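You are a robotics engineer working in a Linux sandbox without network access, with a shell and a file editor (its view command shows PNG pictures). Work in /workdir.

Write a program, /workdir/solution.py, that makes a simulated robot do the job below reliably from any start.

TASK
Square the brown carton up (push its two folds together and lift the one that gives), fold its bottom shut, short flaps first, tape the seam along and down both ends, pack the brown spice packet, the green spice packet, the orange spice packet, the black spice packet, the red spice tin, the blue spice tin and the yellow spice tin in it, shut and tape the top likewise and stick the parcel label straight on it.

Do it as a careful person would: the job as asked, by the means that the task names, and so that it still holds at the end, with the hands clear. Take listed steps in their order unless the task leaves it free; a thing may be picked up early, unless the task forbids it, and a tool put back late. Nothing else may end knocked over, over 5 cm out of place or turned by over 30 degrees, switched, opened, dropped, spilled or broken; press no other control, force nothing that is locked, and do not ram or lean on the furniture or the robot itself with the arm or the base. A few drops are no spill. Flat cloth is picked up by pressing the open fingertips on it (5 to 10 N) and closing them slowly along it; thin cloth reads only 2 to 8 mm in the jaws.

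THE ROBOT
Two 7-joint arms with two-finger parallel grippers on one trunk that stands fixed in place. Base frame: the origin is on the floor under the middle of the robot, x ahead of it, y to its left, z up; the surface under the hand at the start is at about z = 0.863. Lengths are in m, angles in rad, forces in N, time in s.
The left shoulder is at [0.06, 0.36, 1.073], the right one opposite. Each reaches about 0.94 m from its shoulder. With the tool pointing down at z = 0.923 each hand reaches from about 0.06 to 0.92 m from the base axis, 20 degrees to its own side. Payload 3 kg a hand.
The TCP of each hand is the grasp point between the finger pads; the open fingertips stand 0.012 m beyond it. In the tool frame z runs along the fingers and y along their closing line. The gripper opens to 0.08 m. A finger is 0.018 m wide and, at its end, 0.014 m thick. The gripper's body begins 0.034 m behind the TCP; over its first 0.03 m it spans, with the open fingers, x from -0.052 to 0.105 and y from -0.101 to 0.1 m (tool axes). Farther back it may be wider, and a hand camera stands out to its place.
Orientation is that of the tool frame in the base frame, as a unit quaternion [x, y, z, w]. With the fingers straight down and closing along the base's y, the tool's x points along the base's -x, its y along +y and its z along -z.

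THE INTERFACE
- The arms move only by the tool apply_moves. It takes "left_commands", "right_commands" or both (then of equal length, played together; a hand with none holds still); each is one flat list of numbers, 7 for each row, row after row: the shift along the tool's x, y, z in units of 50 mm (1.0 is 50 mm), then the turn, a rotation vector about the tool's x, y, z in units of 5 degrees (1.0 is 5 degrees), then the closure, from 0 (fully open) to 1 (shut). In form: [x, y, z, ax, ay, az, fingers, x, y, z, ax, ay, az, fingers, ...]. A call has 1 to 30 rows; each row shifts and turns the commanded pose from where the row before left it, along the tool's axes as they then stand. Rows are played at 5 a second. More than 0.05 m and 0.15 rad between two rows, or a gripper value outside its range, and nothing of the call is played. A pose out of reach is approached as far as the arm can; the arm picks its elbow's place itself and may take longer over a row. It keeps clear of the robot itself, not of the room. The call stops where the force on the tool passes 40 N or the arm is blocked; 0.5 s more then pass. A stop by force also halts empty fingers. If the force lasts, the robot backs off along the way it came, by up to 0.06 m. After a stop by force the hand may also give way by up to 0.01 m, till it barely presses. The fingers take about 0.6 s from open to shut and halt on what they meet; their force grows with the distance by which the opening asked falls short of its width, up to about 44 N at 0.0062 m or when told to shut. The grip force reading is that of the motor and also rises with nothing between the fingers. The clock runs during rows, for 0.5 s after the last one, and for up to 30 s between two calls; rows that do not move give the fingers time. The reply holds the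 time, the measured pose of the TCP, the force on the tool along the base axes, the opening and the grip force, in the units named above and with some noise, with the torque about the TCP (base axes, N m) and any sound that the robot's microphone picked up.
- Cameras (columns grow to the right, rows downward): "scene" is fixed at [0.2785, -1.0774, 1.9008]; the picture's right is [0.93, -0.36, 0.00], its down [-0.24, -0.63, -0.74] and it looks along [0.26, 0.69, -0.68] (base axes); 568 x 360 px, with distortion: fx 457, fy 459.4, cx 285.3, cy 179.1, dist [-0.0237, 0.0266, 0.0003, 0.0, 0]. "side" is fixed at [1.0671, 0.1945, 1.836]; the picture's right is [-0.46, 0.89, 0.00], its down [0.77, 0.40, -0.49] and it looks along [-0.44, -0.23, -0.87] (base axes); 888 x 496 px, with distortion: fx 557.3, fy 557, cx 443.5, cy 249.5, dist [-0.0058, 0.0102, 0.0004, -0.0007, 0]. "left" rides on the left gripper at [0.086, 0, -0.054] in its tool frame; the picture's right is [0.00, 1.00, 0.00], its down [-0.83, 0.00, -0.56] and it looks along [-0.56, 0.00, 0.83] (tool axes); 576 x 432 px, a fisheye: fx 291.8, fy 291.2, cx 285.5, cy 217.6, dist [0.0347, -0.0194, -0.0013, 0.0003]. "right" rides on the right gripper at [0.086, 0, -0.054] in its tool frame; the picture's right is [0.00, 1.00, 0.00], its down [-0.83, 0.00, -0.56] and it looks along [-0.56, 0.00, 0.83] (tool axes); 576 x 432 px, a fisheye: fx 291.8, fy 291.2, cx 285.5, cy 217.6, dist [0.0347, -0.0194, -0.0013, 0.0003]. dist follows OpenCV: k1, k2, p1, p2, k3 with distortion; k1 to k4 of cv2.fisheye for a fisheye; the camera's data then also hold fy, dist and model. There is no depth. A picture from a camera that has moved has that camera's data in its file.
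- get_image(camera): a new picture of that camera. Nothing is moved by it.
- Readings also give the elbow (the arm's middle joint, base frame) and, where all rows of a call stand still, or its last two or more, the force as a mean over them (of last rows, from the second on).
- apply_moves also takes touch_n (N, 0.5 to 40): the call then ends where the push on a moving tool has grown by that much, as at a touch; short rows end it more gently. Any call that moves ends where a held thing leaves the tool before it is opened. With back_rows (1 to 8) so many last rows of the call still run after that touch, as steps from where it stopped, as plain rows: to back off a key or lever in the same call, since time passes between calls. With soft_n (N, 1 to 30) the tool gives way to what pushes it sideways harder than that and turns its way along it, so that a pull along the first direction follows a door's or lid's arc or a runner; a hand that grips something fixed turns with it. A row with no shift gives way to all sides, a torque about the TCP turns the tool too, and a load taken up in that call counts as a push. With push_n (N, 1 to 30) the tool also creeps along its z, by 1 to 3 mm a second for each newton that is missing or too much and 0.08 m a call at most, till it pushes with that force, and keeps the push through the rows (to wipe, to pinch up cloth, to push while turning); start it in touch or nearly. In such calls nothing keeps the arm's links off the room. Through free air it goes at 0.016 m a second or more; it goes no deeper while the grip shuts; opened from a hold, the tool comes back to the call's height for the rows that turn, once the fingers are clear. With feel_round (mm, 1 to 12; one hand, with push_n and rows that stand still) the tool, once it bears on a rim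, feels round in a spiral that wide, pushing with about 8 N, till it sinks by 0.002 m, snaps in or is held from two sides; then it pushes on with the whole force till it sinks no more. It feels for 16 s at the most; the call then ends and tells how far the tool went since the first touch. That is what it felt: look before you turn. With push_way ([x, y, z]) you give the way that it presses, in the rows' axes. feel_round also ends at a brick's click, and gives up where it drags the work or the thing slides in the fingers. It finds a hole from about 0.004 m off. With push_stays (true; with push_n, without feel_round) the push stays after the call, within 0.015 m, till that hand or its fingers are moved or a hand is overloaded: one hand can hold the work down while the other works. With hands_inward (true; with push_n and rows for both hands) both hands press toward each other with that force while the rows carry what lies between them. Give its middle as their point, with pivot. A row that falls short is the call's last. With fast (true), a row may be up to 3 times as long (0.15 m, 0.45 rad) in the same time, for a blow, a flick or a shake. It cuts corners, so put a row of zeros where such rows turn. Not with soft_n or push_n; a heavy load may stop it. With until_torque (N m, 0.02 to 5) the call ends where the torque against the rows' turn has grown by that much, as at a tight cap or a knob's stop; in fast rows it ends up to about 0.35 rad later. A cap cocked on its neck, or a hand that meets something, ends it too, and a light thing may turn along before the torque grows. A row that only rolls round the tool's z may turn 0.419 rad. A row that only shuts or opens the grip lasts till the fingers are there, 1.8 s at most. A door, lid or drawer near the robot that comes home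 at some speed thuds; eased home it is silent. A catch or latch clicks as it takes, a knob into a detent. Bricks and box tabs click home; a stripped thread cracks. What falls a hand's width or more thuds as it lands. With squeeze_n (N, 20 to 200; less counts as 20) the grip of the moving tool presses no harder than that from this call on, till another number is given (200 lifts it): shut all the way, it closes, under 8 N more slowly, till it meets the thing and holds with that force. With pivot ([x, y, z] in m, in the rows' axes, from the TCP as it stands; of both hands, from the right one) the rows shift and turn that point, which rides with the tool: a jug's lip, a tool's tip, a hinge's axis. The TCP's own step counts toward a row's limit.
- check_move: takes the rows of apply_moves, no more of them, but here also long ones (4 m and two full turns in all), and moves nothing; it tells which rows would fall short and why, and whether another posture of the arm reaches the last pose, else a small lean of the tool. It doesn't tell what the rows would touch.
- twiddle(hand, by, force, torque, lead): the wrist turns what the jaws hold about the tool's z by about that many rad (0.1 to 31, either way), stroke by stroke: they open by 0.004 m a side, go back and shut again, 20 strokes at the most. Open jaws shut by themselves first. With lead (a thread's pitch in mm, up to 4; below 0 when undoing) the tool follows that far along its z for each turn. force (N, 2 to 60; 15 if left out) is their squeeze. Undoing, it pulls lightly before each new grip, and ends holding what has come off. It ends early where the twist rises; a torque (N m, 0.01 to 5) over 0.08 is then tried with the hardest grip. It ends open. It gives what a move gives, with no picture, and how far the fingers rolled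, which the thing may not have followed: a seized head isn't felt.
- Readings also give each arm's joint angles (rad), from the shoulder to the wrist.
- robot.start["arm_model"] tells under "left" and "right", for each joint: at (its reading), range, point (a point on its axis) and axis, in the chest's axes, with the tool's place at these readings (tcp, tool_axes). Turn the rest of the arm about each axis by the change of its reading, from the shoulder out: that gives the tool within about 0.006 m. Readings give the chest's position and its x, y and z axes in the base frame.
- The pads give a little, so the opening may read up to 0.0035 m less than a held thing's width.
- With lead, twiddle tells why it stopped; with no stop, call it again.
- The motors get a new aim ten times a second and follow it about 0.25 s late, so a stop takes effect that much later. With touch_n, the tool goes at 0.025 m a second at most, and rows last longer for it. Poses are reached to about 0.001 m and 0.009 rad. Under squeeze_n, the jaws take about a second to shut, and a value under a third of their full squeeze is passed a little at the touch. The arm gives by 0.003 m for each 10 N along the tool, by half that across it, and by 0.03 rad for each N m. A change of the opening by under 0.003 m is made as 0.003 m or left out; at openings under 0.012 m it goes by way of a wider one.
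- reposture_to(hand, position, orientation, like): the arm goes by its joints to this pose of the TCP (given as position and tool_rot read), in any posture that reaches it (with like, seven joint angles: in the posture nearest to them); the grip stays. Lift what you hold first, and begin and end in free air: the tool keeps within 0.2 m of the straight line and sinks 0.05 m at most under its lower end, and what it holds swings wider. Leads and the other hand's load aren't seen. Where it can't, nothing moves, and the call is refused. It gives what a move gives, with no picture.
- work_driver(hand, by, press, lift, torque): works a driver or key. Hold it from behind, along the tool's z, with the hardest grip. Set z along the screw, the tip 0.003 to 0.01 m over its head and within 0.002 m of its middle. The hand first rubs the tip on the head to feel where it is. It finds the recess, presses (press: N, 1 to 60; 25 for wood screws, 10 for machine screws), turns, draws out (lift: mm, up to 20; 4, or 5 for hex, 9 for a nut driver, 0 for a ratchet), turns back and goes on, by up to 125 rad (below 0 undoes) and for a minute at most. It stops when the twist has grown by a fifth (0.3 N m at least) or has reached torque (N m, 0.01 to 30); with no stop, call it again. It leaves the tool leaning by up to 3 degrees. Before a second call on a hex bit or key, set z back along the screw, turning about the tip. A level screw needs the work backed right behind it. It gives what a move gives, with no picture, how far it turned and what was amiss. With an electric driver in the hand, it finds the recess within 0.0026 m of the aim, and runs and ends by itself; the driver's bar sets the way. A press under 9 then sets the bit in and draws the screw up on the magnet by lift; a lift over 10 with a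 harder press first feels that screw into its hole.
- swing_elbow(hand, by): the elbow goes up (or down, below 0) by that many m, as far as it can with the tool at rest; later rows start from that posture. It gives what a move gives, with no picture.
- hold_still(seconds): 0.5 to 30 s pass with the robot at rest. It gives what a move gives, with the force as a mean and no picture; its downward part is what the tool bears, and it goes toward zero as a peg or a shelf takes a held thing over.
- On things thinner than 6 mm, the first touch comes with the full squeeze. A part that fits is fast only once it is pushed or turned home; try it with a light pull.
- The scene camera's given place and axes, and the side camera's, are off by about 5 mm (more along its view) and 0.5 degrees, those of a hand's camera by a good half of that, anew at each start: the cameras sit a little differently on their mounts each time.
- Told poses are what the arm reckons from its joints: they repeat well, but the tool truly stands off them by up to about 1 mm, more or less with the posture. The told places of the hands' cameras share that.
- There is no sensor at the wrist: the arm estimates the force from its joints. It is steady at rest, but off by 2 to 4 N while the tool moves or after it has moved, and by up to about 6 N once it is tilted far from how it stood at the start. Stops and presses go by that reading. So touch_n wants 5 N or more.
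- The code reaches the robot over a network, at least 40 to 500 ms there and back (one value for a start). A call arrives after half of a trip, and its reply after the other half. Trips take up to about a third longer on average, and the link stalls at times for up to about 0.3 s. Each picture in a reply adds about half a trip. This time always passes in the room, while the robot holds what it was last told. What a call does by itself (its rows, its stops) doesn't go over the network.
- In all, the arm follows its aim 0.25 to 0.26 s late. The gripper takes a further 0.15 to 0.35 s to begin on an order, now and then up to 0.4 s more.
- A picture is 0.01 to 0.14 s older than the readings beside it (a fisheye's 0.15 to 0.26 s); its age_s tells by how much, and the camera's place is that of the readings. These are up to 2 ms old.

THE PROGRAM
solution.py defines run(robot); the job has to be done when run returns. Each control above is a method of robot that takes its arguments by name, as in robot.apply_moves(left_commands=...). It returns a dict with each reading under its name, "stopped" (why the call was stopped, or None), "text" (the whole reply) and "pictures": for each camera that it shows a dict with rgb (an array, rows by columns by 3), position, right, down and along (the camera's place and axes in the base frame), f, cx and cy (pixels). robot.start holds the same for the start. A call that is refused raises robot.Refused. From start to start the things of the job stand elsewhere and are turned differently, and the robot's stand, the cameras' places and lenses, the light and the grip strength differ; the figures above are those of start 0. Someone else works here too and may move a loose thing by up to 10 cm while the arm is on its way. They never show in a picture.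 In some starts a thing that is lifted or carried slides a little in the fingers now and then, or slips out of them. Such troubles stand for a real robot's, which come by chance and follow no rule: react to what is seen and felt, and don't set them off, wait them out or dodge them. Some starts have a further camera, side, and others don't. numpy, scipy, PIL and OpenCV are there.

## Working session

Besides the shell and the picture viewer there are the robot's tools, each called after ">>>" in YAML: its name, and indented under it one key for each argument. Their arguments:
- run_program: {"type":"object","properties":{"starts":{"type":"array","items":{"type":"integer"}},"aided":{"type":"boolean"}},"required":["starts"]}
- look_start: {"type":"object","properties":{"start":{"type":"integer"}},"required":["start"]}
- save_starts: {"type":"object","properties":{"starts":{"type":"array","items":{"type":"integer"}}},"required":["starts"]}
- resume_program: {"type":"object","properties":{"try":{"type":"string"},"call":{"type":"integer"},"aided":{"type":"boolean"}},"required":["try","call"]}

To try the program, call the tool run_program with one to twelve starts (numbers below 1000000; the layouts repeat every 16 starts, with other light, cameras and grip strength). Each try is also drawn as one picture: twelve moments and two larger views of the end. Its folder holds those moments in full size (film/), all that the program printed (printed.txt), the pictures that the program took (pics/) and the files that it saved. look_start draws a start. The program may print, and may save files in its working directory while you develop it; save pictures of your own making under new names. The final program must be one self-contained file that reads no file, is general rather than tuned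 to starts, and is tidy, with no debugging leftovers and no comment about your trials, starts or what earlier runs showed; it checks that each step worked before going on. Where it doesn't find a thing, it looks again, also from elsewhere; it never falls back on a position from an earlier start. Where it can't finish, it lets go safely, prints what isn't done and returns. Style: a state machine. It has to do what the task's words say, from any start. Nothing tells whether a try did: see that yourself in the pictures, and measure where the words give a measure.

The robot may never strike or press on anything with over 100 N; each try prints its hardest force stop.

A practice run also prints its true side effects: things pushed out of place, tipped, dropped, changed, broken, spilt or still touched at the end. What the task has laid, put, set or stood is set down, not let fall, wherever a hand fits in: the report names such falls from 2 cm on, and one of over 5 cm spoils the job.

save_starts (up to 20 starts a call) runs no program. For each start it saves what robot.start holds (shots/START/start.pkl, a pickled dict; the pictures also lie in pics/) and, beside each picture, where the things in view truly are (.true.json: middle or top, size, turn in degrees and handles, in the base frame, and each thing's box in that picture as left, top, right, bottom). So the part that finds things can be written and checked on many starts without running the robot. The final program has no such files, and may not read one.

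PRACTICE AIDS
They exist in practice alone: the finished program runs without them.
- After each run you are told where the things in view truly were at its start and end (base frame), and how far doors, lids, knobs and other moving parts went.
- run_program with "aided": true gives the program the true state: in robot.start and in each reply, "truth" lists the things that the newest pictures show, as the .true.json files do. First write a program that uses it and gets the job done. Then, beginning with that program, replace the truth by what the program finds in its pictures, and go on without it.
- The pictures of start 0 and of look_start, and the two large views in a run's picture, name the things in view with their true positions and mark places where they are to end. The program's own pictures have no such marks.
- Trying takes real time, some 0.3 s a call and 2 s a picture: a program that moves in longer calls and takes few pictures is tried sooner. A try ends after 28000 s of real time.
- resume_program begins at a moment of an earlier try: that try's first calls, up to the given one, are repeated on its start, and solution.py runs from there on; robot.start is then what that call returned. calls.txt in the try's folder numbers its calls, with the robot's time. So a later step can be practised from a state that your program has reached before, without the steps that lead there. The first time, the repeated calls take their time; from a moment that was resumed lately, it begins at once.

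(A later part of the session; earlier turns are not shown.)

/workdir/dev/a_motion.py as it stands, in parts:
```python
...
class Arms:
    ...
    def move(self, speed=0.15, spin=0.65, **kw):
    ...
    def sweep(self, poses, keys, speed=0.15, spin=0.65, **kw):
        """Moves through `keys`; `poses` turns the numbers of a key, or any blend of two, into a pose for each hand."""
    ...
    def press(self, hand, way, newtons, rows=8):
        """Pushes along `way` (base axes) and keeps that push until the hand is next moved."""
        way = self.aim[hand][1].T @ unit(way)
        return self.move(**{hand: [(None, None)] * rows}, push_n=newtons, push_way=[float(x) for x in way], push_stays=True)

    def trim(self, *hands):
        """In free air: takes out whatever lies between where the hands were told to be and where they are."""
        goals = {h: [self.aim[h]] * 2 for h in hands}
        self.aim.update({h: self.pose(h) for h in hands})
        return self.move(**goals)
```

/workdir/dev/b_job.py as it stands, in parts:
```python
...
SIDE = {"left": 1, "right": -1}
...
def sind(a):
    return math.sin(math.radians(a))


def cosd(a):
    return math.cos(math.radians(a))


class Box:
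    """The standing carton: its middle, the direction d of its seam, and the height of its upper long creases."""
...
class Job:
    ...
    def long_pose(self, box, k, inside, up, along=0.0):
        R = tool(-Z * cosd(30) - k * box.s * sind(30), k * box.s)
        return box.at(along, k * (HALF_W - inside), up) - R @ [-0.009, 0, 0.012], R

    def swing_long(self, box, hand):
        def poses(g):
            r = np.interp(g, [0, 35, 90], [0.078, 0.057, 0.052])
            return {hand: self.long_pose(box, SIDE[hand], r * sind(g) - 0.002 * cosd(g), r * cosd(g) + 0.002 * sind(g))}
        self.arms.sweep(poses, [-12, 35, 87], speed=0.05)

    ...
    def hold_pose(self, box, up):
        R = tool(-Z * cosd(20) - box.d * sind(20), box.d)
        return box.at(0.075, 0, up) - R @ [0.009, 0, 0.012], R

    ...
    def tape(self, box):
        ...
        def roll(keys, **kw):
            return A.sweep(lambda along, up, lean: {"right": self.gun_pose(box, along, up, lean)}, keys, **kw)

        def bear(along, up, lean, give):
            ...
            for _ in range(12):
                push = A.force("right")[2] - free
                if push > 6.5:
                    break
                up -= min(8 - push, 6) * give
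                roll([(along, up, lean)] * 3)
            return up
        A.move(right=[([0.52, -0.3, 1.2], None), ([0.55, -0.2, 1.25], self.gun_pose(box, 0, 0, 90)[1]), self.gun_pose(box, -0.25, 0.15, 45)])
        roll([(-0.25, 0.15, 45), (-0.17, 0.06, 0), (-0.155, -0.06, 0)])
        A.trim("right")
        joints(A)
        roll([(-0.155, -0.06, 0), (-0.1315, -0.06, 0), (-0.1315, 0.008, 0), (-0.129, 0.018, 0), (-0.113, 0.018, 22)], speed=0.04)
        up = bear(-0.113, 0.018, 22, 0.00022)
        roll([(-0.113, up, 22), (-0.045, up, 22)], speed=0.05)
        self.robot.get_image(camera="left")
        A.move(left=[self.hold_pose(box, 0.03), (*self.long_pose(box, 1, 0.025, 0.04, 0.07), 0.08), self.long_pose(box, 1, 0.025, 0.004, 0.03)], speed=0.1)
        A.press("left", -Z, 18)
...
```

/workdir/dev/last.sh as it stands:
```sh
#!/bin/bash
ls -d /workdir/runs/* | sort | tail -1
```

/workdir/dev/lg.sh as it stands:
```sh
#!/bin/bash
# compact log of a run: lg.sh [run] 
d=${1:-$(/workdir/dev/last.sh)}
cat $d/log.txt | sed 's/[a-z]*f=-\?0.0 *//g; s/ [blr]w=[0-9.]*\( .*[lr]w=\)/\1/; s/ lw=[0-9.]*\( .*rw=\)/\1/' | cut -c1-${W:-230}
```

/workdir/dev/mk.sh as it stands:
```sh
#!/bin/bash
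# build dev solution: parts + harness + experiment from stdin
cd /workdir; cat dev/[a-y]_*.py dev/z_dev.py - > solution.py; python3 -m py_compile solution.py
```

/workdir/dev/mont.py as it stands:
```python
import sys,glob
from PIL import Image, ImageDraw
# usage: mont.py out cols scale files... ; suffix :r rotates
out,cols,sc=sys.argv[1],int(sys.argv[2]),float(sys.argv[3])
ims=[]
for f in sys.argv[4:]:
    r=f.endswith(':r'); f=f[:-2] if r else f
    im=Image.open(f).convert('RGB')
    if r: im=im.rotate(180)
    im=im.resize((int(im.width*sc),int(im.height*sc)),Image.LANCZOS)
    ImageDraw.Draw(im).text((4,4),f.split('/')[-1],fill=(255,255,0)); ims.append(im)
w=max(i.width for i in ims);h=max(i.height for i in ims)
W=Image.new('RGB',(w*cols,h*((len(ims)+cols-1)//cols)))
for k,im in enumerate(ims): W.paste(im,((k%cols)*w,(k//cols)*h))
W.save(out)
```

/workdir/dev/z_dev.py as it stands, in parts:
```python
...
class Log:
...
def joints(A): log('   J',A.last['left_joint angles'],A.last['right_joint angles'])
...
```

```bash
cd /workdir; W=220 dev/lg.sh | sed 's/ bbf.*[lr]w=/ w=/' ; d=$(dev/last.sh); python3 dev/mont.py v/a.png 3 1.5 $(ls $d/pics/*scene.png | tail -1)
```

```text
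     (-0.145, -0.06, 0) roller -0.1451 -0.0001 -0.0597 Fd -2.1 Ts -0.11 [([0.724, 0.001, 1.128], -63.0)]
     (-0.139, -0.06, 0) roller -0.1393 0.0003 -0.0602 Fd -1.0 Ts -0.21 [([0.719, 0.002, 1.128], -64.0)]
     (-0.136, -0.06, 0) roller -0.1367 0.0008 -0.0599 Fd -1.9 Ts -0.22 [([0.716, 0.003, 1.128], -46.0)]
     (-0.133, -0.06, 0) roller -0.1368 -0.0004 -0.0598 Fd -5.3 Ts -0.52 [([0.714, 0.002, 1.129], -26.0)]
     (-0.13, -0.06, 0) roller -0.1364 -0.0008 -0.0601 Fd -6.3 Ts -0.95 [([0.712, 0.002, 1.129], -20.0)]
     (-0.127, -0.06, 0) roller -0.1346 -0.0011 -0.0602 Fd -7.1 Ts -1.11 [([0.71, 0.002, 1.129], -20.0)]
     (-0.124, -0.06, 0) roller -0.1321 -0.0014 -0.0605 Fd -7.3 Ts -1.14 [([0.708, 0.002, 1.129], -17.0)]
#8  t229 R(0.6883,0.0074,1.2204) F(6.3,-5.1,-6.6) o0.0224 C(0.515,-0.054,0.999) y-9 t90 w=87.8  heard: rip
     (-0.124, -0.02, 0) roller -0.1314 -0.0018 -0.0209 Fd -7.0 Ts -1.11 [([0.708, 0.002, 1.169], -17.0)]
#9  t232 R(0.7075,0.0059,1.2708) F(0.1,-2.2,-7.0) o0.0220 C(0.515,-0.054,0.999) y-9 t90 w=87.8  
     (-0.145, 0.03, 0) roller -0.1453 0.0005 0.0303 Fd -0.4 Ts 0.03 [([0.724, 0.001, 1.218], -79.0)]
#10 img scene C(0.515,-0.054,0.999) y-9 t90 w=87.8
```

```bash
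cd /workdir
python3 - <<'E'
s=open('dev/b_job.py').read()
s=s.replace('''            return {hand: self.long_pose(box, SIDE[hand], r * sind(g) - 0.002 * cosd(g), r * cosd(g) + 0.002 * sind(g))}
        self.arms.sweep(poses, [-12, 35, 87], speed=0.05)''','''            off = 0.002 + 0.018 * max(0, sind(g - 60))
            return {hand: self.long_pose(box, SIDE[hand], r * sind(g) - off * cosd(g), r * cosd(g) + off * sind(g))}
        self.arms.sweep(poses, [-12, 35, 60, 93], speed=0.05)''')
a=s.index('        roll([(-0.25, 0.15, 45)')
s=s[:a]+'''        roll([(-0.25, 0.15, 45), (-0.17, 0.06, -22), (-0.15, -0.06, -22)])
        A.trim("right")
        joints(A)
        roll([(-0.15, -0.06, -22), (-0.129, -0.06, -22), (-0.129, -0.06, -22), (-0.129, -0.005, -22), (-0.134, 0.008, -22)], speed=0.04)
        roll([(-0.134, 0.008, -22), (-0.129, 0.018, -15), (-0.113, 0.018, 22)])
        up = bear(-0.113, 0.018, 22, 0.00022)
        roll([(-0.113, up, 22), (-0.045, up, 22)], speed=0.05)
        A.move(left=[self.hold_pose(box, 0.03), (*self.long_pose(box, 1, 0.04, 0.045, 0.07), 0.08), self.long_pose(box, 1, 0.04, 0.03, 0.03), self.long_pose(box, 1, 0.04, 0.014, 0.03)], speed=0.1)
        A.press("left", -Z, 18)
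        roll([(-0.045, up, 22), (-0.045, up + 0.002, 26), (-0.045, up + 0.002, 56)])
        up = bear(-0.045, up + 0.002, 56, 0.0005)
        roll([(-0.045, up, 56), (0.115, up, 56)], speed=0.05)
        roll([(0.12 + 0.009 * sind(g), up * cosd(g), 56) for g in (0, 30, 60, 90)], speed=0.03)
        joints(A)
        roll([(0.129, 0, 56), (0.129, -0.06, 56)], speed=0.04)
        joints(A)
        self.robot.get_image(camera="scene")
        for a, b in ((56, 48), (48, 42), (42, 36), (36, 30)):
            roll([(0.129, -0.06, a), (0.129, -0.06, b)])
            if "snap" in A.last["text"]:
                break
        roll([(0.129, -0.06, b), (0.16, -0.06, 40), (0.17, 0.05, 40)])
'''
open('dev/b_job.py','w').write(s)
E
dev/mk.sh <<'E'
def run(robot):
    r=Log(robot); j=Job(r); a=j.arms; a.grip['right']=1.0
    b=Box((0.532,0.0315),170.9,0.187)
    j.tape(b)
    r.get_image(camera='scene')
E
```

```text
(no output)
```

>>> resume_program:
  try: "runs/028_start12"
  call: 103
  aided: true

```text
start 12: the program ran to its end; ended at 260 s after 27 calls; force stops 0; side effects: parcel back bottom is still touched; parcel gun is still touched; picture: runs/030_start12/film.png
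truly, at the start (base frame, m): brown carton middle [0.602, 0.064, 0.865], turned -101.0 degrees; spice packet middle [0.744, 0.444, 0.882], turned 120.0 degrees; brown carton inside top [0.558, 0.072, 0.951], turned -101.0 degrees; spice packet middle [0.47, 0.273, 0.882], turned -100.0 degrees; spice packet middle [0.468, 0.425, 0.882], turned 10.0 degrees; spice packet middle [0.712, 0.275, 0.882], turned -146.0 degrees; spice tin middle [0.392, 0.135, 0.882], turned -170.0 degrees; spice tin middle [0.362, 0.234, 0.882], turned -122.0 degrees; spice tin middle [0.604, 0.298, 0.882], turned -111.0 degrees; parcel label middle [0.671, -0.505, 0.938], turned -93.0 degrees; brown carton back top flap middle [0.663, -0.12, 0.875], turned to 0.0 degrees (shut 90.0, open 0.0); brown carton back wall middle [0.571, -0.103, 0.875], turned to 178.0 degrees (shut 90.0, open 0.0); brown carton right top flap middle [0.653, -0.154, 0.868], turned to -0.0 degrees (shut 90.0, open 0.0); brown carton front top flap middle [0.694, 0.047, 0.865], turned to 0.0 degrees (shut 90.0, open 0.0); brown carton back bottom flap middle [0.479, -0.086, 0.875], turned to 0.0 degrees (shut 90.0, open 0.0); brown carton left top flap middle [0.697, 0.082, 0.872], turned to 0.0 degrees (shut 90.0, open 0.0)
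truly, at the end (base frame, m): brown carton middle [0.515, -0.054, 0.999], turned -9.0 degrees; spice packet middle [0.744, 0.444, 0.882], turned 120.0 degrees; brown carton inside top [0.529, 0.032, 1.044], turned -9.0 degrees; spice packet middle [0.47, 0.273, 0.882], turned -100.0 degrees; spice packet middle [0.468, 0.425, 0.882], turned 10.0 degrees; spice packet middle [0.712, 0.275, 0.882], turned -146.0 degrees; spice tin middle [0.392, 0.135, 0.882], turned -170.0 degrees; spice tin middle [0.362, 0.234, 0.882], turned -122.0 degrees; spice tin middle [0.604, 0.298, 0.882], turned -111.0 degrees; parcel label middle [0.671, -0.505, 0.938], turned -93.0 degrees; brown carton back bottom flap middle [0.542, 0.074, 1.05], turned to 90.3 degrees (shut 90.0, open 0.0); brown carton back wall middle [0.549, 0.116, 0.999], turned to 92.3 degrees (shut 90.0, open 0.0); brown carton left bottom flap middle [0.454, 0.042, 1.046], turned to 90.0 degrees (shut 90.0, open 0.0); red tape gun middle [0.317, 0.067, 1.227], turned -9.0 degrees; brown carton front bottom flap middle [0.522, -0.012, 1.05], turned to 90.3 degrees (shut 90.0, open 0.0); brown carton right bottom flap middle [0.61, 0.02, 1.046], turned to 90.0 degrees (shut 90.0, open 0.0)
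truly, parts that move: brown carton back top flap turns from 90 (shut) to 0 (open) degrees: 0 at the start, 0 to 0 on the way, 0 at the end; brown carton back wall turns from 90 (shut) to 0 (open) degrees: 178 at the start, 92.2 to 178 on the way, 92.3 at the end; brown carton right top flap turns from 90 (shut) to 0 (open) degrees: -0 at the start, -0 to -0 on the way, -0 at the end; brown carton front top flap turns from 90 (shut) to 0 (open) degrees: 0 at the start, 0 to 0 on the way, 0 at the end; brown carton back bottom flap turns from 90 (shut) to 0 (open) degrees: 0 at the start, 0 to 90.3 on the way, 90.3 at the end; brown carton left top flap turns from 90 (shut) to 0 (open) degrees: 0 at the start, 0 to 0 on the way, 0 at the end; brown carton left bottom flap turns from 90 (shut) to 0 (open) degrees: 90 at the start, 90 to 90 on the way, 90 at the end; brown carton front bottom flap turns from 90 (shut) to 0 (open) degrees: 90.3 at the start, 90.3 to 90.3 on the way, 90.3 at the end
```

```bash
cd /workdir; W=220 dev/lg.sh | sed 's/ bbf.*[lr]w=/ w=/' ; d=$(dev/last.sh); python3 dev/mont.py v/a.png 3 1.3 $(ls $d/pics/*scene.png | tail -2); tail -1 $d/calls.txt
```

```text
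#1  t214 R(0.6658,0.0125,1.3598) F(0.6,-4.6,-6.5) o0.0220 C(0.515,-0.054,0.999) y-9 t90 w=87.8  
#2  t218 R(0.7803,-0.0055,1.1577) F(3.0,-5.1,-4.5) o0.0220 C(0.515,-0.054,0.999) y-9 t90 w=87.8  
#3  t219 R(0.7799,-0.0051,1.1549) F(1.4,-2.5,-5.4) o0.0220 C(0.515,-0.054,0.999) y-9 t90 w=87.8  
   J [-0.442, -0.51, 1.114, 2.421, 0.452, 0.684, 0.206] [0.009, 0.641, 0.361, 1.395, 1.588, 1.07, 1.468]
#4  t223 R(0.7646,-0.0025,1.2226) F(2.6,-3.6,-5.0) o0.0220 C(0.515,-0.054,0.999) y-9 t90 w=87.8  heard: rip
#5  t225 R(0.6035,0.0226,1.2569) F(1.9,-3.3,-5.3) o0.0220 C(0.515,-0.054,0.999) y-9 t90 w=87.8  
#6  t226 R(0.6029,0.0224,1.2576) F(0.7,-2.8,-7.0) o0.0220 C(0.515,-0.054,0.999) y-9 t90 w=87.8  
#7  t227 R(0.6036,0.0235,1.2561) F(0.2,-3.3,-5.8) o0.0220 C(0.515,-0.054,0.999) y-9 t90 w=87.8  
#8  t228 R(0.6029,0.0232,1.2559) F(0.5,-3.3,-1.1) o0.0220 C(0.515,-0.054,0.999) y-9 t90 w=87.8  heard: rip
#9  t230 R(0.6029,0.0232,1.2559) F(0.4,-3.4,-0.4) o0.0220 C(0.515,-0.054,0.999) y-9 t90 w=87.8  
#10  t232 R(0.5360,0.0338,1.2560) F(2.0,-3.8,1.6) o0.0220 C(0.515,-0.054,0.999) y-9 t90 w=87.8  heard: rip
#11  t236 L(0.5119,0.0980,1.0667) F(-0.7,-2.7,6.8) o0.0798 C(0.515,-0.054,0.999) y-9 t90 bbf=90.3 bw=92.2 fbf=90.3 lbf=90.0 rbf=90.0  
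#12  t238 L(0.5119,0.0981,1.0665) F(-3.1,-3.0,18.8) o0.0798 C(0.515,-0.054,0.999) y-9 t90 bbf=90.3 bw=92.2 fbf=90.3 lbf=90.0 rbf=90.0  
#13  t240 R(0.4391,0.0484,1.2009) F(0.5,-3.8,-6.5) o0.0220 C(0.515,-0.054,0.999) y-9 t90 bbf=90.3 bw=92.3 fbf=90.3 lbf=90.0 rbf=90.0  
#14  t242 R(0.4393,0.0483,1.2010) F(0.5,-3.7,-6.5) o0.0220 C(0.515,-0.054,0.999) y-9 t90 bbf=90.3 bw=92.3 fbf=90.3 lbf=90.0 rbf=90.0  
#15  t243 R(0.4382,0.0487,1.1989) F(0.1,-3.0,-4.2) o0.0220 C(0.515,-0.054,0.999) y-9 t90 bbf=90.3 bw=92.3 fbf=90.3 lbf=90.0 rbf=90.0  
#16  t244 R(0.4384,0.0490,1.1963) F(0.1,-2.9,-0.7) o0.0220 C(0.515,-0.054,0.999) y-9 t90 bbf=90.3 bw=92.3 fbf=90.3 lbf=90.0 rbf=90.0  
#17  t245 R(0.4385,0.0489,1.1957) F(0.3,-4.0,1.5) o0.0220 C(0.515,-0.054,0.999) y-9 t90 bbf=90.3 bw=92.3 fbf=90.3 lbf=90.0 rbf=90.0  
#18  t249 R(0.2796,0.0745,1.1953) F(1.8,-4.4,0.8) o0.0220 C(0.515,-0.054,0.999) y-9 t90 bbf=90.3 bw=92.3 fbf=90.3 lbf=90.0 rbf=90.0  heard: rip, rip, rip
#19  t251 R(0.2655,0.0768,1.1862) F(0.0,-3.0,4.0) o0.0227 C(0.515,-0.054,0.999) y-9 t90 bbf=90.3 bw=92.3 fbf=90.3 lbf=90.0 rbf=90.0  
   J [0.077, -0.115, 0.302, 2.267, 0.677, 0.977, -1.737] [0.33, -0.764, 0.688, 2.731, 2.494, 0.895, -0.054]
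#20  t253 R(0.2658,0.0768,1.1278) F(-1.1,-2.6,6.5) o0.0301 C(0.515,-0.054,0.999) y-9 t90 bbf=90.3 bw=92.3 fbf=90.3 lbf=90.0 rbf=90.0  heard: rip
   J [0.077, -0.115, 0.302, 2.267, 0.677, 0.977, -1.737] [0.288, -0.661, 0.759, 2.794, 2.613, 0.998, -0.251]
#21 img scene C(0.515,-0.054,0.999) y-9 t90 bbf=90.3 bw=92.3 fbf=90.3 lbf=90.0 rbf=90.0
#22  t254 R(0.2840,0.0740,1.1462) F(-1.4,-2.4,9.2) o0.0311 C(0.515,-0.054,0.999) y-9 t90 bbf=90.3 bw=92.3 fbf=90.3 lbf=90.0 rbf=90.0  
#23  t255 R(0.3015,0.0717,1.1587) F(-0.1,-2.2,9.1) o0.0318 C(0.515,-0.054,0.999) y-9 t90 bbf=90.3 bw=92.3 fbf=90.3 lbf=90.0 rbf=90.0  heard: rip
#24  t256 R(0.3176,0.0689,1.1701) F(-0.9,-2.9,11.4) o0.0329 C(0.515,-0.054,0.999) y-9 t90 bbf=90.3 bw=92.3 fbf=90.3 lbf=90.0 rbf=90.0  
#25  t257 R(0.3363,0.0665,1.1791) F(-1.8,-2.0,15.5) o0.0343 C(0.515,-0.054,0.999) y-9 t90 bbf=90.3 bw=92.3 fbf=90.3 lbf=90.0 rbf=90.0  heard: rip
#26  t260 R(0.2681,0.0763,1.2677) F(0.9,-3.7,-7.8) o0.0231 C(0.515,-0.054,0.999) y-9 t90 bbf=90.3 bw=92.3 fbf=90.3 lbf=90.0 rbf=90.0  heard: rip
#27 img scene C(0.515,-0.054,0.999) y-9 t90 bbf=90.3 bw=92.3 fbf=90.3 lbf=90.0 rbf=90.0
130 259.7 s get_image
```

View /workdir/v/a.png

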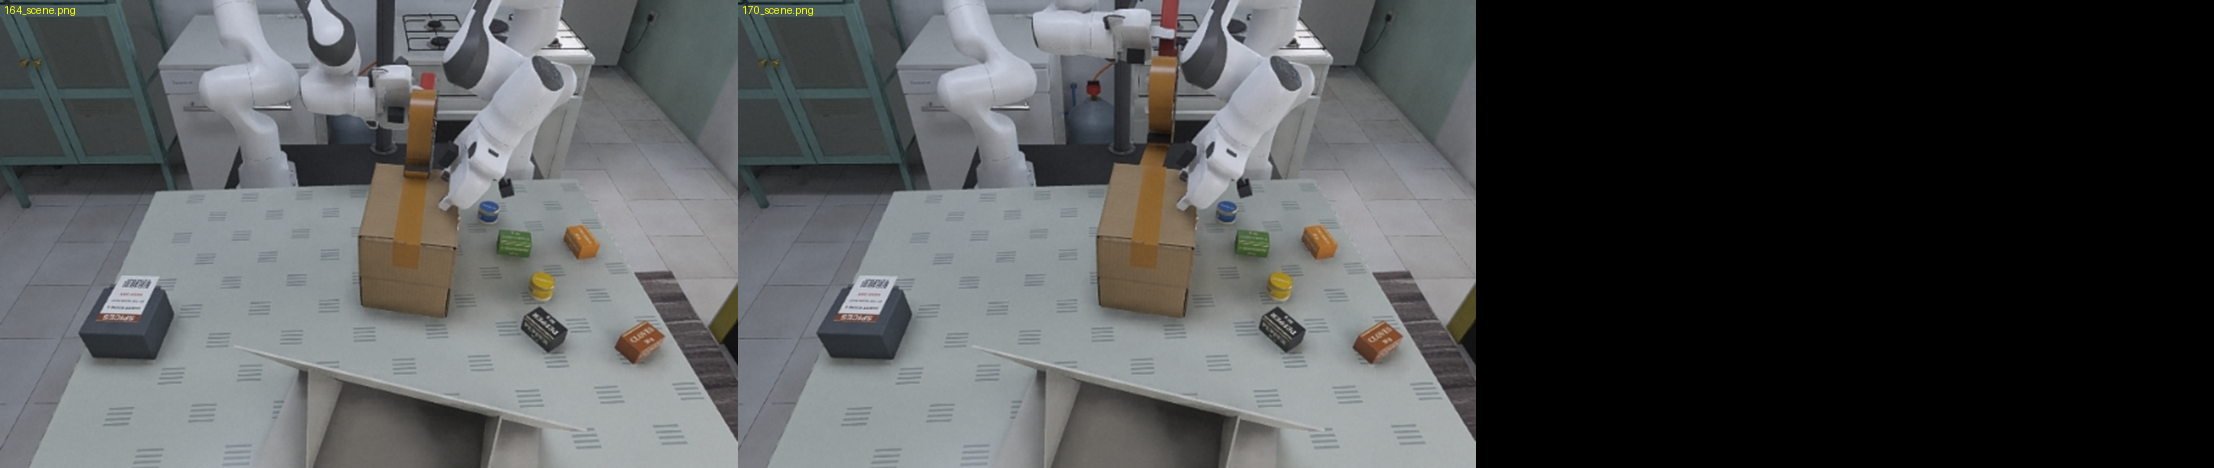

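```bash
cd /workdir; ls; ls dev runs | head -80; cat dev/a_motion.py
```

```text
__pycache__
dev
pics
runs
shots
solution.py
start0
v
dev:
a_motion.py
b_job.py
base0.py
cam.py
kin.py
last.sh
lg.sh
mk.sh
mont.py
sum.py
z_dev.py

runs:
002_start13
003_start13
004_start12
005_start12
006_start12
007_start12
008_start12
009_start12
010_start12
011_start12
012_start12
013_start12
014_start12
015_start12
016_start12
017_start12
018_start12
019_start12
020_start12
021_start12
022_start12
023_start12
024_start12
025_start12
026_start12
027_start12
028_start12
029_start12
030_start12
import math
import numpy as np
import cv2
from scipy.spatial.transform import Rotation

X, Y, Z = np.eye(3)
HANDS = ("left", "right")


def unit(v):
    v = np.asarray(v, float)
    return v / np.linalg.norm(v)


def turn(axis, deg):
    return Rotation.from_rotvec(unit(axis) * math.radians(deg)).as_matrix()


def tool(along, camera):
    """Tool axes with the fingers pointing along `along` and the camera on the side `camera`."""
    z = unit(along)
    x = unit(np.asarray(camera, float) - z * np.dot(camera, z))
    return np.column_stack([x, np.cross(z, x), z])


def down(yaw=0.0, pitch=0.0):
    return turn(Z, yaw) @ turn(Y, -pitch) @ tool(-Z, -X)


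class Arms:
    """Plays paths of poses on one or both hands and keeps track of what they were last told."""

    def __init__(self, robot):
        self.robot = robot
        self.last = robot.start
        self.grip = {h: float(np.clip(1 - self.last[h + "_opening"] / 0.08, 0, 1)) for h in HANDS}
        self.aim = {h: self.pose(h) for h in HANDS}

    def pose(self, hand):
        return np.array(self.last[hand + "_position"], float), Rotation.from_quat(self.last[hand + "_tool_rot"]).as_matrix()

    def force(self, hand):
        return np.array(self.last[hand + "_ft_force"], float)

    def opening(self, hand):
        return self.last[hand + "_opening"]

    def rows(self, paths, speed, spin):
        rows = {h: [] for h in paths}
        for k in range(len(next(iter(paths.values())))):
            legs = {}
            for h, path in paths.items():
                p, R = self.aim[h]
                q, Q = path[k][:2]
                q, Q = (p if q is None else np.asarray(q, float)), (R if Q is None else Q)
                if len(path[k]) > 2 and path[k][2] is not None:
                    self.grip[h] = float(np.clip(1 - path[k][2] / 0.08, 0, 1))
                legs[h] = (R, q - p, Rotation.from_matrix(R.T @ Q).as_rotvec())
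                self.aim[h] = (q, Q)
            n = max(1, *(math.ceil(max(np.linalg.norm(d) / speed, np.linalg.norm(w) / spin) * 5 - 1e-6) for _, d, w in legs.values()))
            for h, (R, d, w) in legs.items():
                step = Rotation.from_rotvec(w / n).as_matrix()
                for _ in range(n):
                    rows[h].append([*(R.T @ d / n / 0.05), *(np.degrees(w / n) / 5), self.grip[h]])
                    R = R @ step
        return rows

    def move(self, speed=0.15, spin=0.65, **kw):
        paths = {h: kw.pop(h) for h in HANDS if h in kw}
        rows = self.rows(paths, speed, spin)
        n = len(next(iter(rows.values())))
        for i in range(0, n, 30):
            self.last = self.robot.apply_moves(**{h + "_commands": [float(x) for r in rows[h][i:i + 30] for x in r] for h in rows}, **kw)
            if self.last["stopped"]:
                break
        for h in rows:
            if self.last["stopped"] or "push_n" in kw or np.linalg.norm(self.pose(h)[0] - self.aim[h][0]) > 0.015:
                self.aim[h] = self.pose(h)
        return self.last

    def go(self, hand, p=None, R=None, opening=None, **kw):
        return self.move(**{hand: [(p, R, opening)]}, **kw)

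    def sweep(self, poses, keys, speed=0.15, spin=0.65, **kw):
        """Moves through `keys`; `poses` turns the numbers of a key, or any blend of two, into a pose for each hand."""
        keys = np.array(keys, float).reshape(len(keys), -1)
        steps = [poses(*keys[0])]
        for a, b in zip(keys, keys[1:]):
            fine = [poses(*(a + (b - a) * t)) for t in np.linspace(0, 1, 9)]
            seconds = max(max(np.linalg.norm(u[h][0] - v[h][0]) / speed, Rotation.from_matrix(u[h][1].T @ v[h][1]).magnitude() / spin) for u, v in zip(fine, fine[1:]) for h in u) * 8
            n = max(1, math.ceil(seconds * 5.05))
            steps += [poses(*(a + (b - a) * i / n)) for i in range(1, n + 1)]
        return self.move(speed, spin, **{h: [s[h] for s in steps] for h in steps[0]}, **kw)

    def press(self, hand, way, newtons, rows=8):
        """Pushes along `way` (base axes) and keeps that push until the hand is next moved."""
        way = self.aim[hand][1].T @ unit(way)
        return self.move(**{hand: [(None, None)] * rows}, push_n=newtons, push_way=[float(x) for x in way], push_stays=True)

    def trim(self, *hands):
        """In free air: takes out whatever lies between where the hands were told to be and where they are."""
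        goals = {h: [self.aim[h]] * 2 for h in hands}
        self.aim.update({h: self.pose(h) for h in hands})
        return self.move(**goals)
```

```bash
cd /workdir; cat dev/b_job.py; cat dev/z_dev.py; cat dev/mk.sh dev/last.sh dev/lg.sh
```

```text
TABLE = 0.863
SIDE = {"left": 1, "right": -1}
HALF_L, HALF_W, FLAP = 0.122, 0.0875, 0.085


def sind(a):
    return math.sin(math.radians(a))


def cosd(a):
    return math.cos(math.radians(a))


class Box:
    """The standing carton: its middle, the direction d of its seam, and the height of its upper long creases."""

    def __init__(self, centre, azimuth, height):
        self.centre, self.azimuth, self.height = np.array([*centre[:2], TABLE]), azimuth, height
        self.d = turn(Z, azimuth) @ X
        self.s = np.cross(self.d, Z)

    def at(self, along, across, up):
        return self.centre + along * self.d + across * self.s + (self.height + up) * Z


GRIP = np.array([0.045, 0.0, -0.002])
ROLLER = np.array([0.2355, -0.032, 0.0])
GUN_TOOL = tool(-Z, -X)


class Job:
    def __init__(self, robot):
        self.robot = robot
        self.arms = Arms(robot)

    def both(self, path, **kw):
        return self.arms.move(**{h: path(h, SIDE[h]) for h in HANDS}, **kw)

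    def pinch_pose(self, box, k, up):
        return box.at(k * HALF_L, 0, FLAP - 0.004 + up), tool(-Z, k * box.s)

    def turn_box(self, box, goal):
        self.both(lambda h, k: [(*self.pinch_pose(box, k, 0.035), 0.06), self.pinch_pose(box, k, -0.015)])
        self.both(lambda h, k: [(None, None, 0.0)] * 3)
        ways = [Box(box.centre + (goal.centre - box.centre) * t, box.azimuth + (goal.azimuth - box.azimuth) * t, box.height) for t in np.linspace(0, 1, 8)]
        self.both(lambda h, k: [self.pinch_pose(b, k, -0.007) for b in ways] + [self.pinch_pose(goal, k, -0.0155)], speed=0.08, spin=0.5)
        self.both(lambda h, k: [(None, None, 0.06)] * 2 + [(*self.pinch_pose(goal, k, 0.03), 0.08)])

    def short_pose(self, box, k, inside, up):
        """Open hand at one end, with its inner fingertip that far inside the wall and over the crease."""
        tilt = 0 if k > 0 else np.interp(up, [0.05, 0.1], [0, 14])
        R = tool(-Z * cosd(tilt) + k * box.d * sind(tilt), k * box.s)
        inward = R[:, 1] * np.sign(R[:, 1] @ (-k * box.d))
        return box.at(k * (HALF_L - inside), 0, up - 0.0035) - 0.047 * inward - 0.012 * R[:, 2], R

    def fold_short(self, box):
        def poses(inside, up):
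            return {h: (*self.short_pose(box, k, inside, up), 0.08) for h, k in SIDE.items()}
        self.arms.sweep(poses, [(-0.03, 0.1), (-0.03, 0.05)])
        self.arms.sweep(poses, [(-0.03, 0.05), (0.024, 0.05), (0.024, -0.009)], speed=0.06)
        self.robot.hold_still(seconds=4)
        self.arms.sweep(poses, [(0.024, -0.009), (0.024, 0.04), (0.01, 0.11)], speed=0.08)

    def long_pose(self, box, k, inside, up, along=0.0):
        R = tool(-Z * cosd(30) - k * box.s * sind(30), k * box.s)
        return box.at(along, k * (HALF_W - inside), up) - R @ [-0.009, 0, 0.012], R

    def swing_long(self, box, hand):
        def poses(g):
            r = np.interp(g, [0, 35, 90], [0.078, 0.057, 0.052])
            off = 0.002 + 0.018 * max(0, sind(g - 60))
            return {hand: self.long_pose(box, SIDE[hand], r * sind(g) - off * cosd(g), r * cosd(g) + off * sind(g))}
        self.arms.sweep(poses, [-12, 35, 60, 93], speed=0.05)

    def fold_long(self, box):
        def middle(up):
            return box.at(0, 0.045, up + 0.012), tool(-Z, box.s)
        self.arms.move(left=[middle(0.11), middle(0.05)], right=[self.long_pose(box, -1, -0.05, 0.11), self.long_pose(box, -1, -0.02, 0.076)])
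        self.arms.move(left=[middle(-0.012)], speed=0.05)
        self.swing_long(box, "right")
        self.arms.move(left=[middle(0.1), self.long_pose(box, 1, -0.035, 0.11), self.long_pose(box, 1, -0.02, 0.076)])
        self.swing_long(box, "left")
        self.robot.hold_still(seconds=2)
        self.both(lambda h, k: [self.long_pose(box, k, i, u) for i, u in ((0.04, 0.035), (-0.02, 0.07), (-0.05, 0.1))], speed=0.08)

    def hold_pose(self, box, up):
        R = tool(-Z * cosd(20) - box.d * sind(20), box.d)
        return box.at(0.075, 0, up) - R @ [0.009, 0, 0.012], R

    def hold_flaps(self, box):
        self.arms.move(left=[(*self.hold_pose(box, 0.1), 0.075)])
        self.arms.move(left=[self.hold_pose(box, 0.05), (*self.hold_pose(box, 0.035), 0.055), (*self.hold_pose(box, 0.02), 0.04), self.hold_pose(box, -0.002)], speed=0.05)
        self.arms.press('left', -Z, 14)

    def gun_pose(self, box, along, up, lean, across=0.0):
        ex, ey = -Z * cosd(lean) - box.d * sind(lean), -box.d * cosd(lean) + Z * sind(lean)
        G = np.column_stack([ex, ey, np.cross(ex, ey)])
        return box.at(along, across, up) + G @ (GRIP - ROLLER), G @ GUN_TOOL

    def tape(self, box):
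        A = self.arms

        def roll(keys, **kw):
            return A.sweep(lambda along, up, lean: {"right": self.gun_pose(box, along, up, lean)}, keys, **kw)

        def bear(along, up, lean, give):
            roll([(along, up, lean)] * 3)
            free = A.force("right")[2]
            for _ in range(12):
                push = A.force("right")[2] - free
                if push > 6.5:
                    break
                up -= min(8 - push, 6) * give
                roll([(along, up, lean)] * 3)
            return up
        A.move(right=[([0.52, -0.3, 1.2], None), ([0.55, -0.2, 1.25], self.gun_pose(box, 0, 0, 90)[1]), self.gun_pose(box, -0.25, 0.15, 45)])
        roll([(-0.25, 0.15, 45), (-0.17, 0.06, -22), (-0.15, -0.06, -22)])
        A.trim("right")
        joints(A)
        roll([(-0.15, -0.06, -22), (-0.129, -0.06, -22), (-0.129, -0.06, -22), (-0.129, -0.005, -22), (-0.134, 0.008, -22)], speed=0.04)
        roll([(-0.134, 0.008, -22), (-0.129, 0.018, -15), (-0.113, 0.018, 22)])
        up = bear(-0.113, 0.018, 22, 0.00022)
        roll([(-0.113, up, 22), (-0.045, up, 22)], speed=0.05)
        A.move(left=[self.hold_pose(box, 0.03), (*self.long_pose(box, 1, 0.04, 0.045, 0.07), 0.08), self.long_pose(box, 1, 0.04, 0.03, 0.03), self.long_pose(box, 1, 0.04, 0.014, 0.03)], speed=0.1)
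        A.press("left", -Z, 18)
        roll([(-0.045, up, 22), (-0.045, up + 0.002, 26), (-0.045, up + 0.002, 56)])
        up = bear(-0.045, up + 0.002, 56, 0.0005)
        roll([(-0.045, up, 56), (0.115, up, 56)], speed=0.05)
        roll([(0.12 + 0.009 * sind(g), up * cosd(g), 56) for g in (0, 30, 60, 90)], speed=0.03)
        joints(A)
        roll([(0.129, 0, 56), (0.129, -0.06, 56)], speed=0.04)
        joints(A)
        self.robot.get_image(camera="scene")
        for a, b in ((56, 48), (48, 42), (42, 36), (36, 30)):
            roll([(0.129, -0.06, a), (0.129, -0.06, b)])
            if "snap" in A.last["text"]:
                break
        roll([(0.129, -0.06, b), (0.16, -0.06, 40), (0.17, 0.05, 40)])

# ---------------- dev harness ----------------
import pickle, json, time, os
STD=('t:','stops so far','left_','right_','chest','left joints allow','right joints allow')
def f3(v,n=3): return '('+','.join('%.*f'%(n,x) for x in v)+')'
LOGF=open('log.txt','w')
def log(*a,**k): print(*a,file=LOGF,flush=True)
class Log:
    def __init__(s,robot):
        s._r=robot; s.start=robot.start; s.Refused=robot.Refused; s.n=0; s.truth={}; s.take(robot.start); s.quiet=False; s.abort=True
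    def take(s,r):
        s.now=r.get('truth',[]) or []
        for t in s.now: s.truth[t['name']]=t
    def brief(s):
        o=[]
        for t in s.now:
            n=t['name'].replace('brown carton','').strip()
            if 'now' in t: o.append('%s=%.1f'%(''.join(w[0] for w in n.split()),t['now']))
            elif n=='': o.append('C%s y%.0f t%.0f'%(f3(t['centre']),t['yaw'],t['tilt']))
        return ' '.join(sorted(o))
    def __getattr__(s,name):
        fn=getattr(s._r,name)
        def call(**kw):
            s.n+=1
            try: r=fn(**kw)
            except s._r.Refused as e:
                log('#%d %s REFUSED %s'%(s.n,name,e)); raise
            if 'truth' in r: s.take(r)
            extra=[l for l in r['text'].split('\n') if not l.startswith(STD) and l!='taken' and l!=r.get('stopped')]
            if name=='get_image':
                if not s.quiet: log('#%d img %s %s'%(s.n,kw['camera'],s.brief()))
                return r
            hs=[h for h in HANDS if h+'_commands' in kw or kw.get('hand')==h] or list(HANDS)
            o='#%d %s t%.0f'%(s.n,'' if name=='apply_moves' else name,r.get('t',0))
            if 'left_position' in r:
                for h in hs: o+=' %s%s F%s o%.4f'%(h[0].upper(),f3(r[h+'_position'],4),f3(r[h+'_ft_force'],1),r[h+'_opening'])
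            if not s.quiet or r.get('stopped'): log(o,s.brief(),'STOP:'+str(r['stopped'])[:110] if r.get('stopped') else '',' | '.join(extra)[:400],flush=True)
            if s.abort and r.get('stopped') and 'touch_n' not in kw:
                s._r.get_image(camera='scene'); raise RuntimeError('stop')
            return r
        return call

def joints(A): log('   J',A.last['left_joint angles'],A.last['right_joint angles'])
def dump(r):
    for t in r.now:
        if 'spice' not in t['name']: log('  ',{k:v for k,v in t.items() if k not in('box','moves','shut_open','size','handles','axis')})
#!/bin/bash
# build dev solution: parts + harness + experiment from stdin
cd /workdir; cat dev/[a-y]_*.py dev/z_dev.py - > solution.py; python3 -m py_compile solution.py
#!/bin/bash
ls -d /workdir/runs/* | sort | tail -1
#!/bin/bash
# compact log of a run: lg.sh [run] 
d=${1:-$(/workdir/dev/last.sh)}
cat $d/log.txt | sed 's/[a-z]*f=-\?0.0 *//g; s/ [blr]w=[0-9.]*\( .*[lr]w=\)/\1/; s/ lw=[0-9.]*\( .*rw=\)/\1/' | cut -c1-${W:-230}
```

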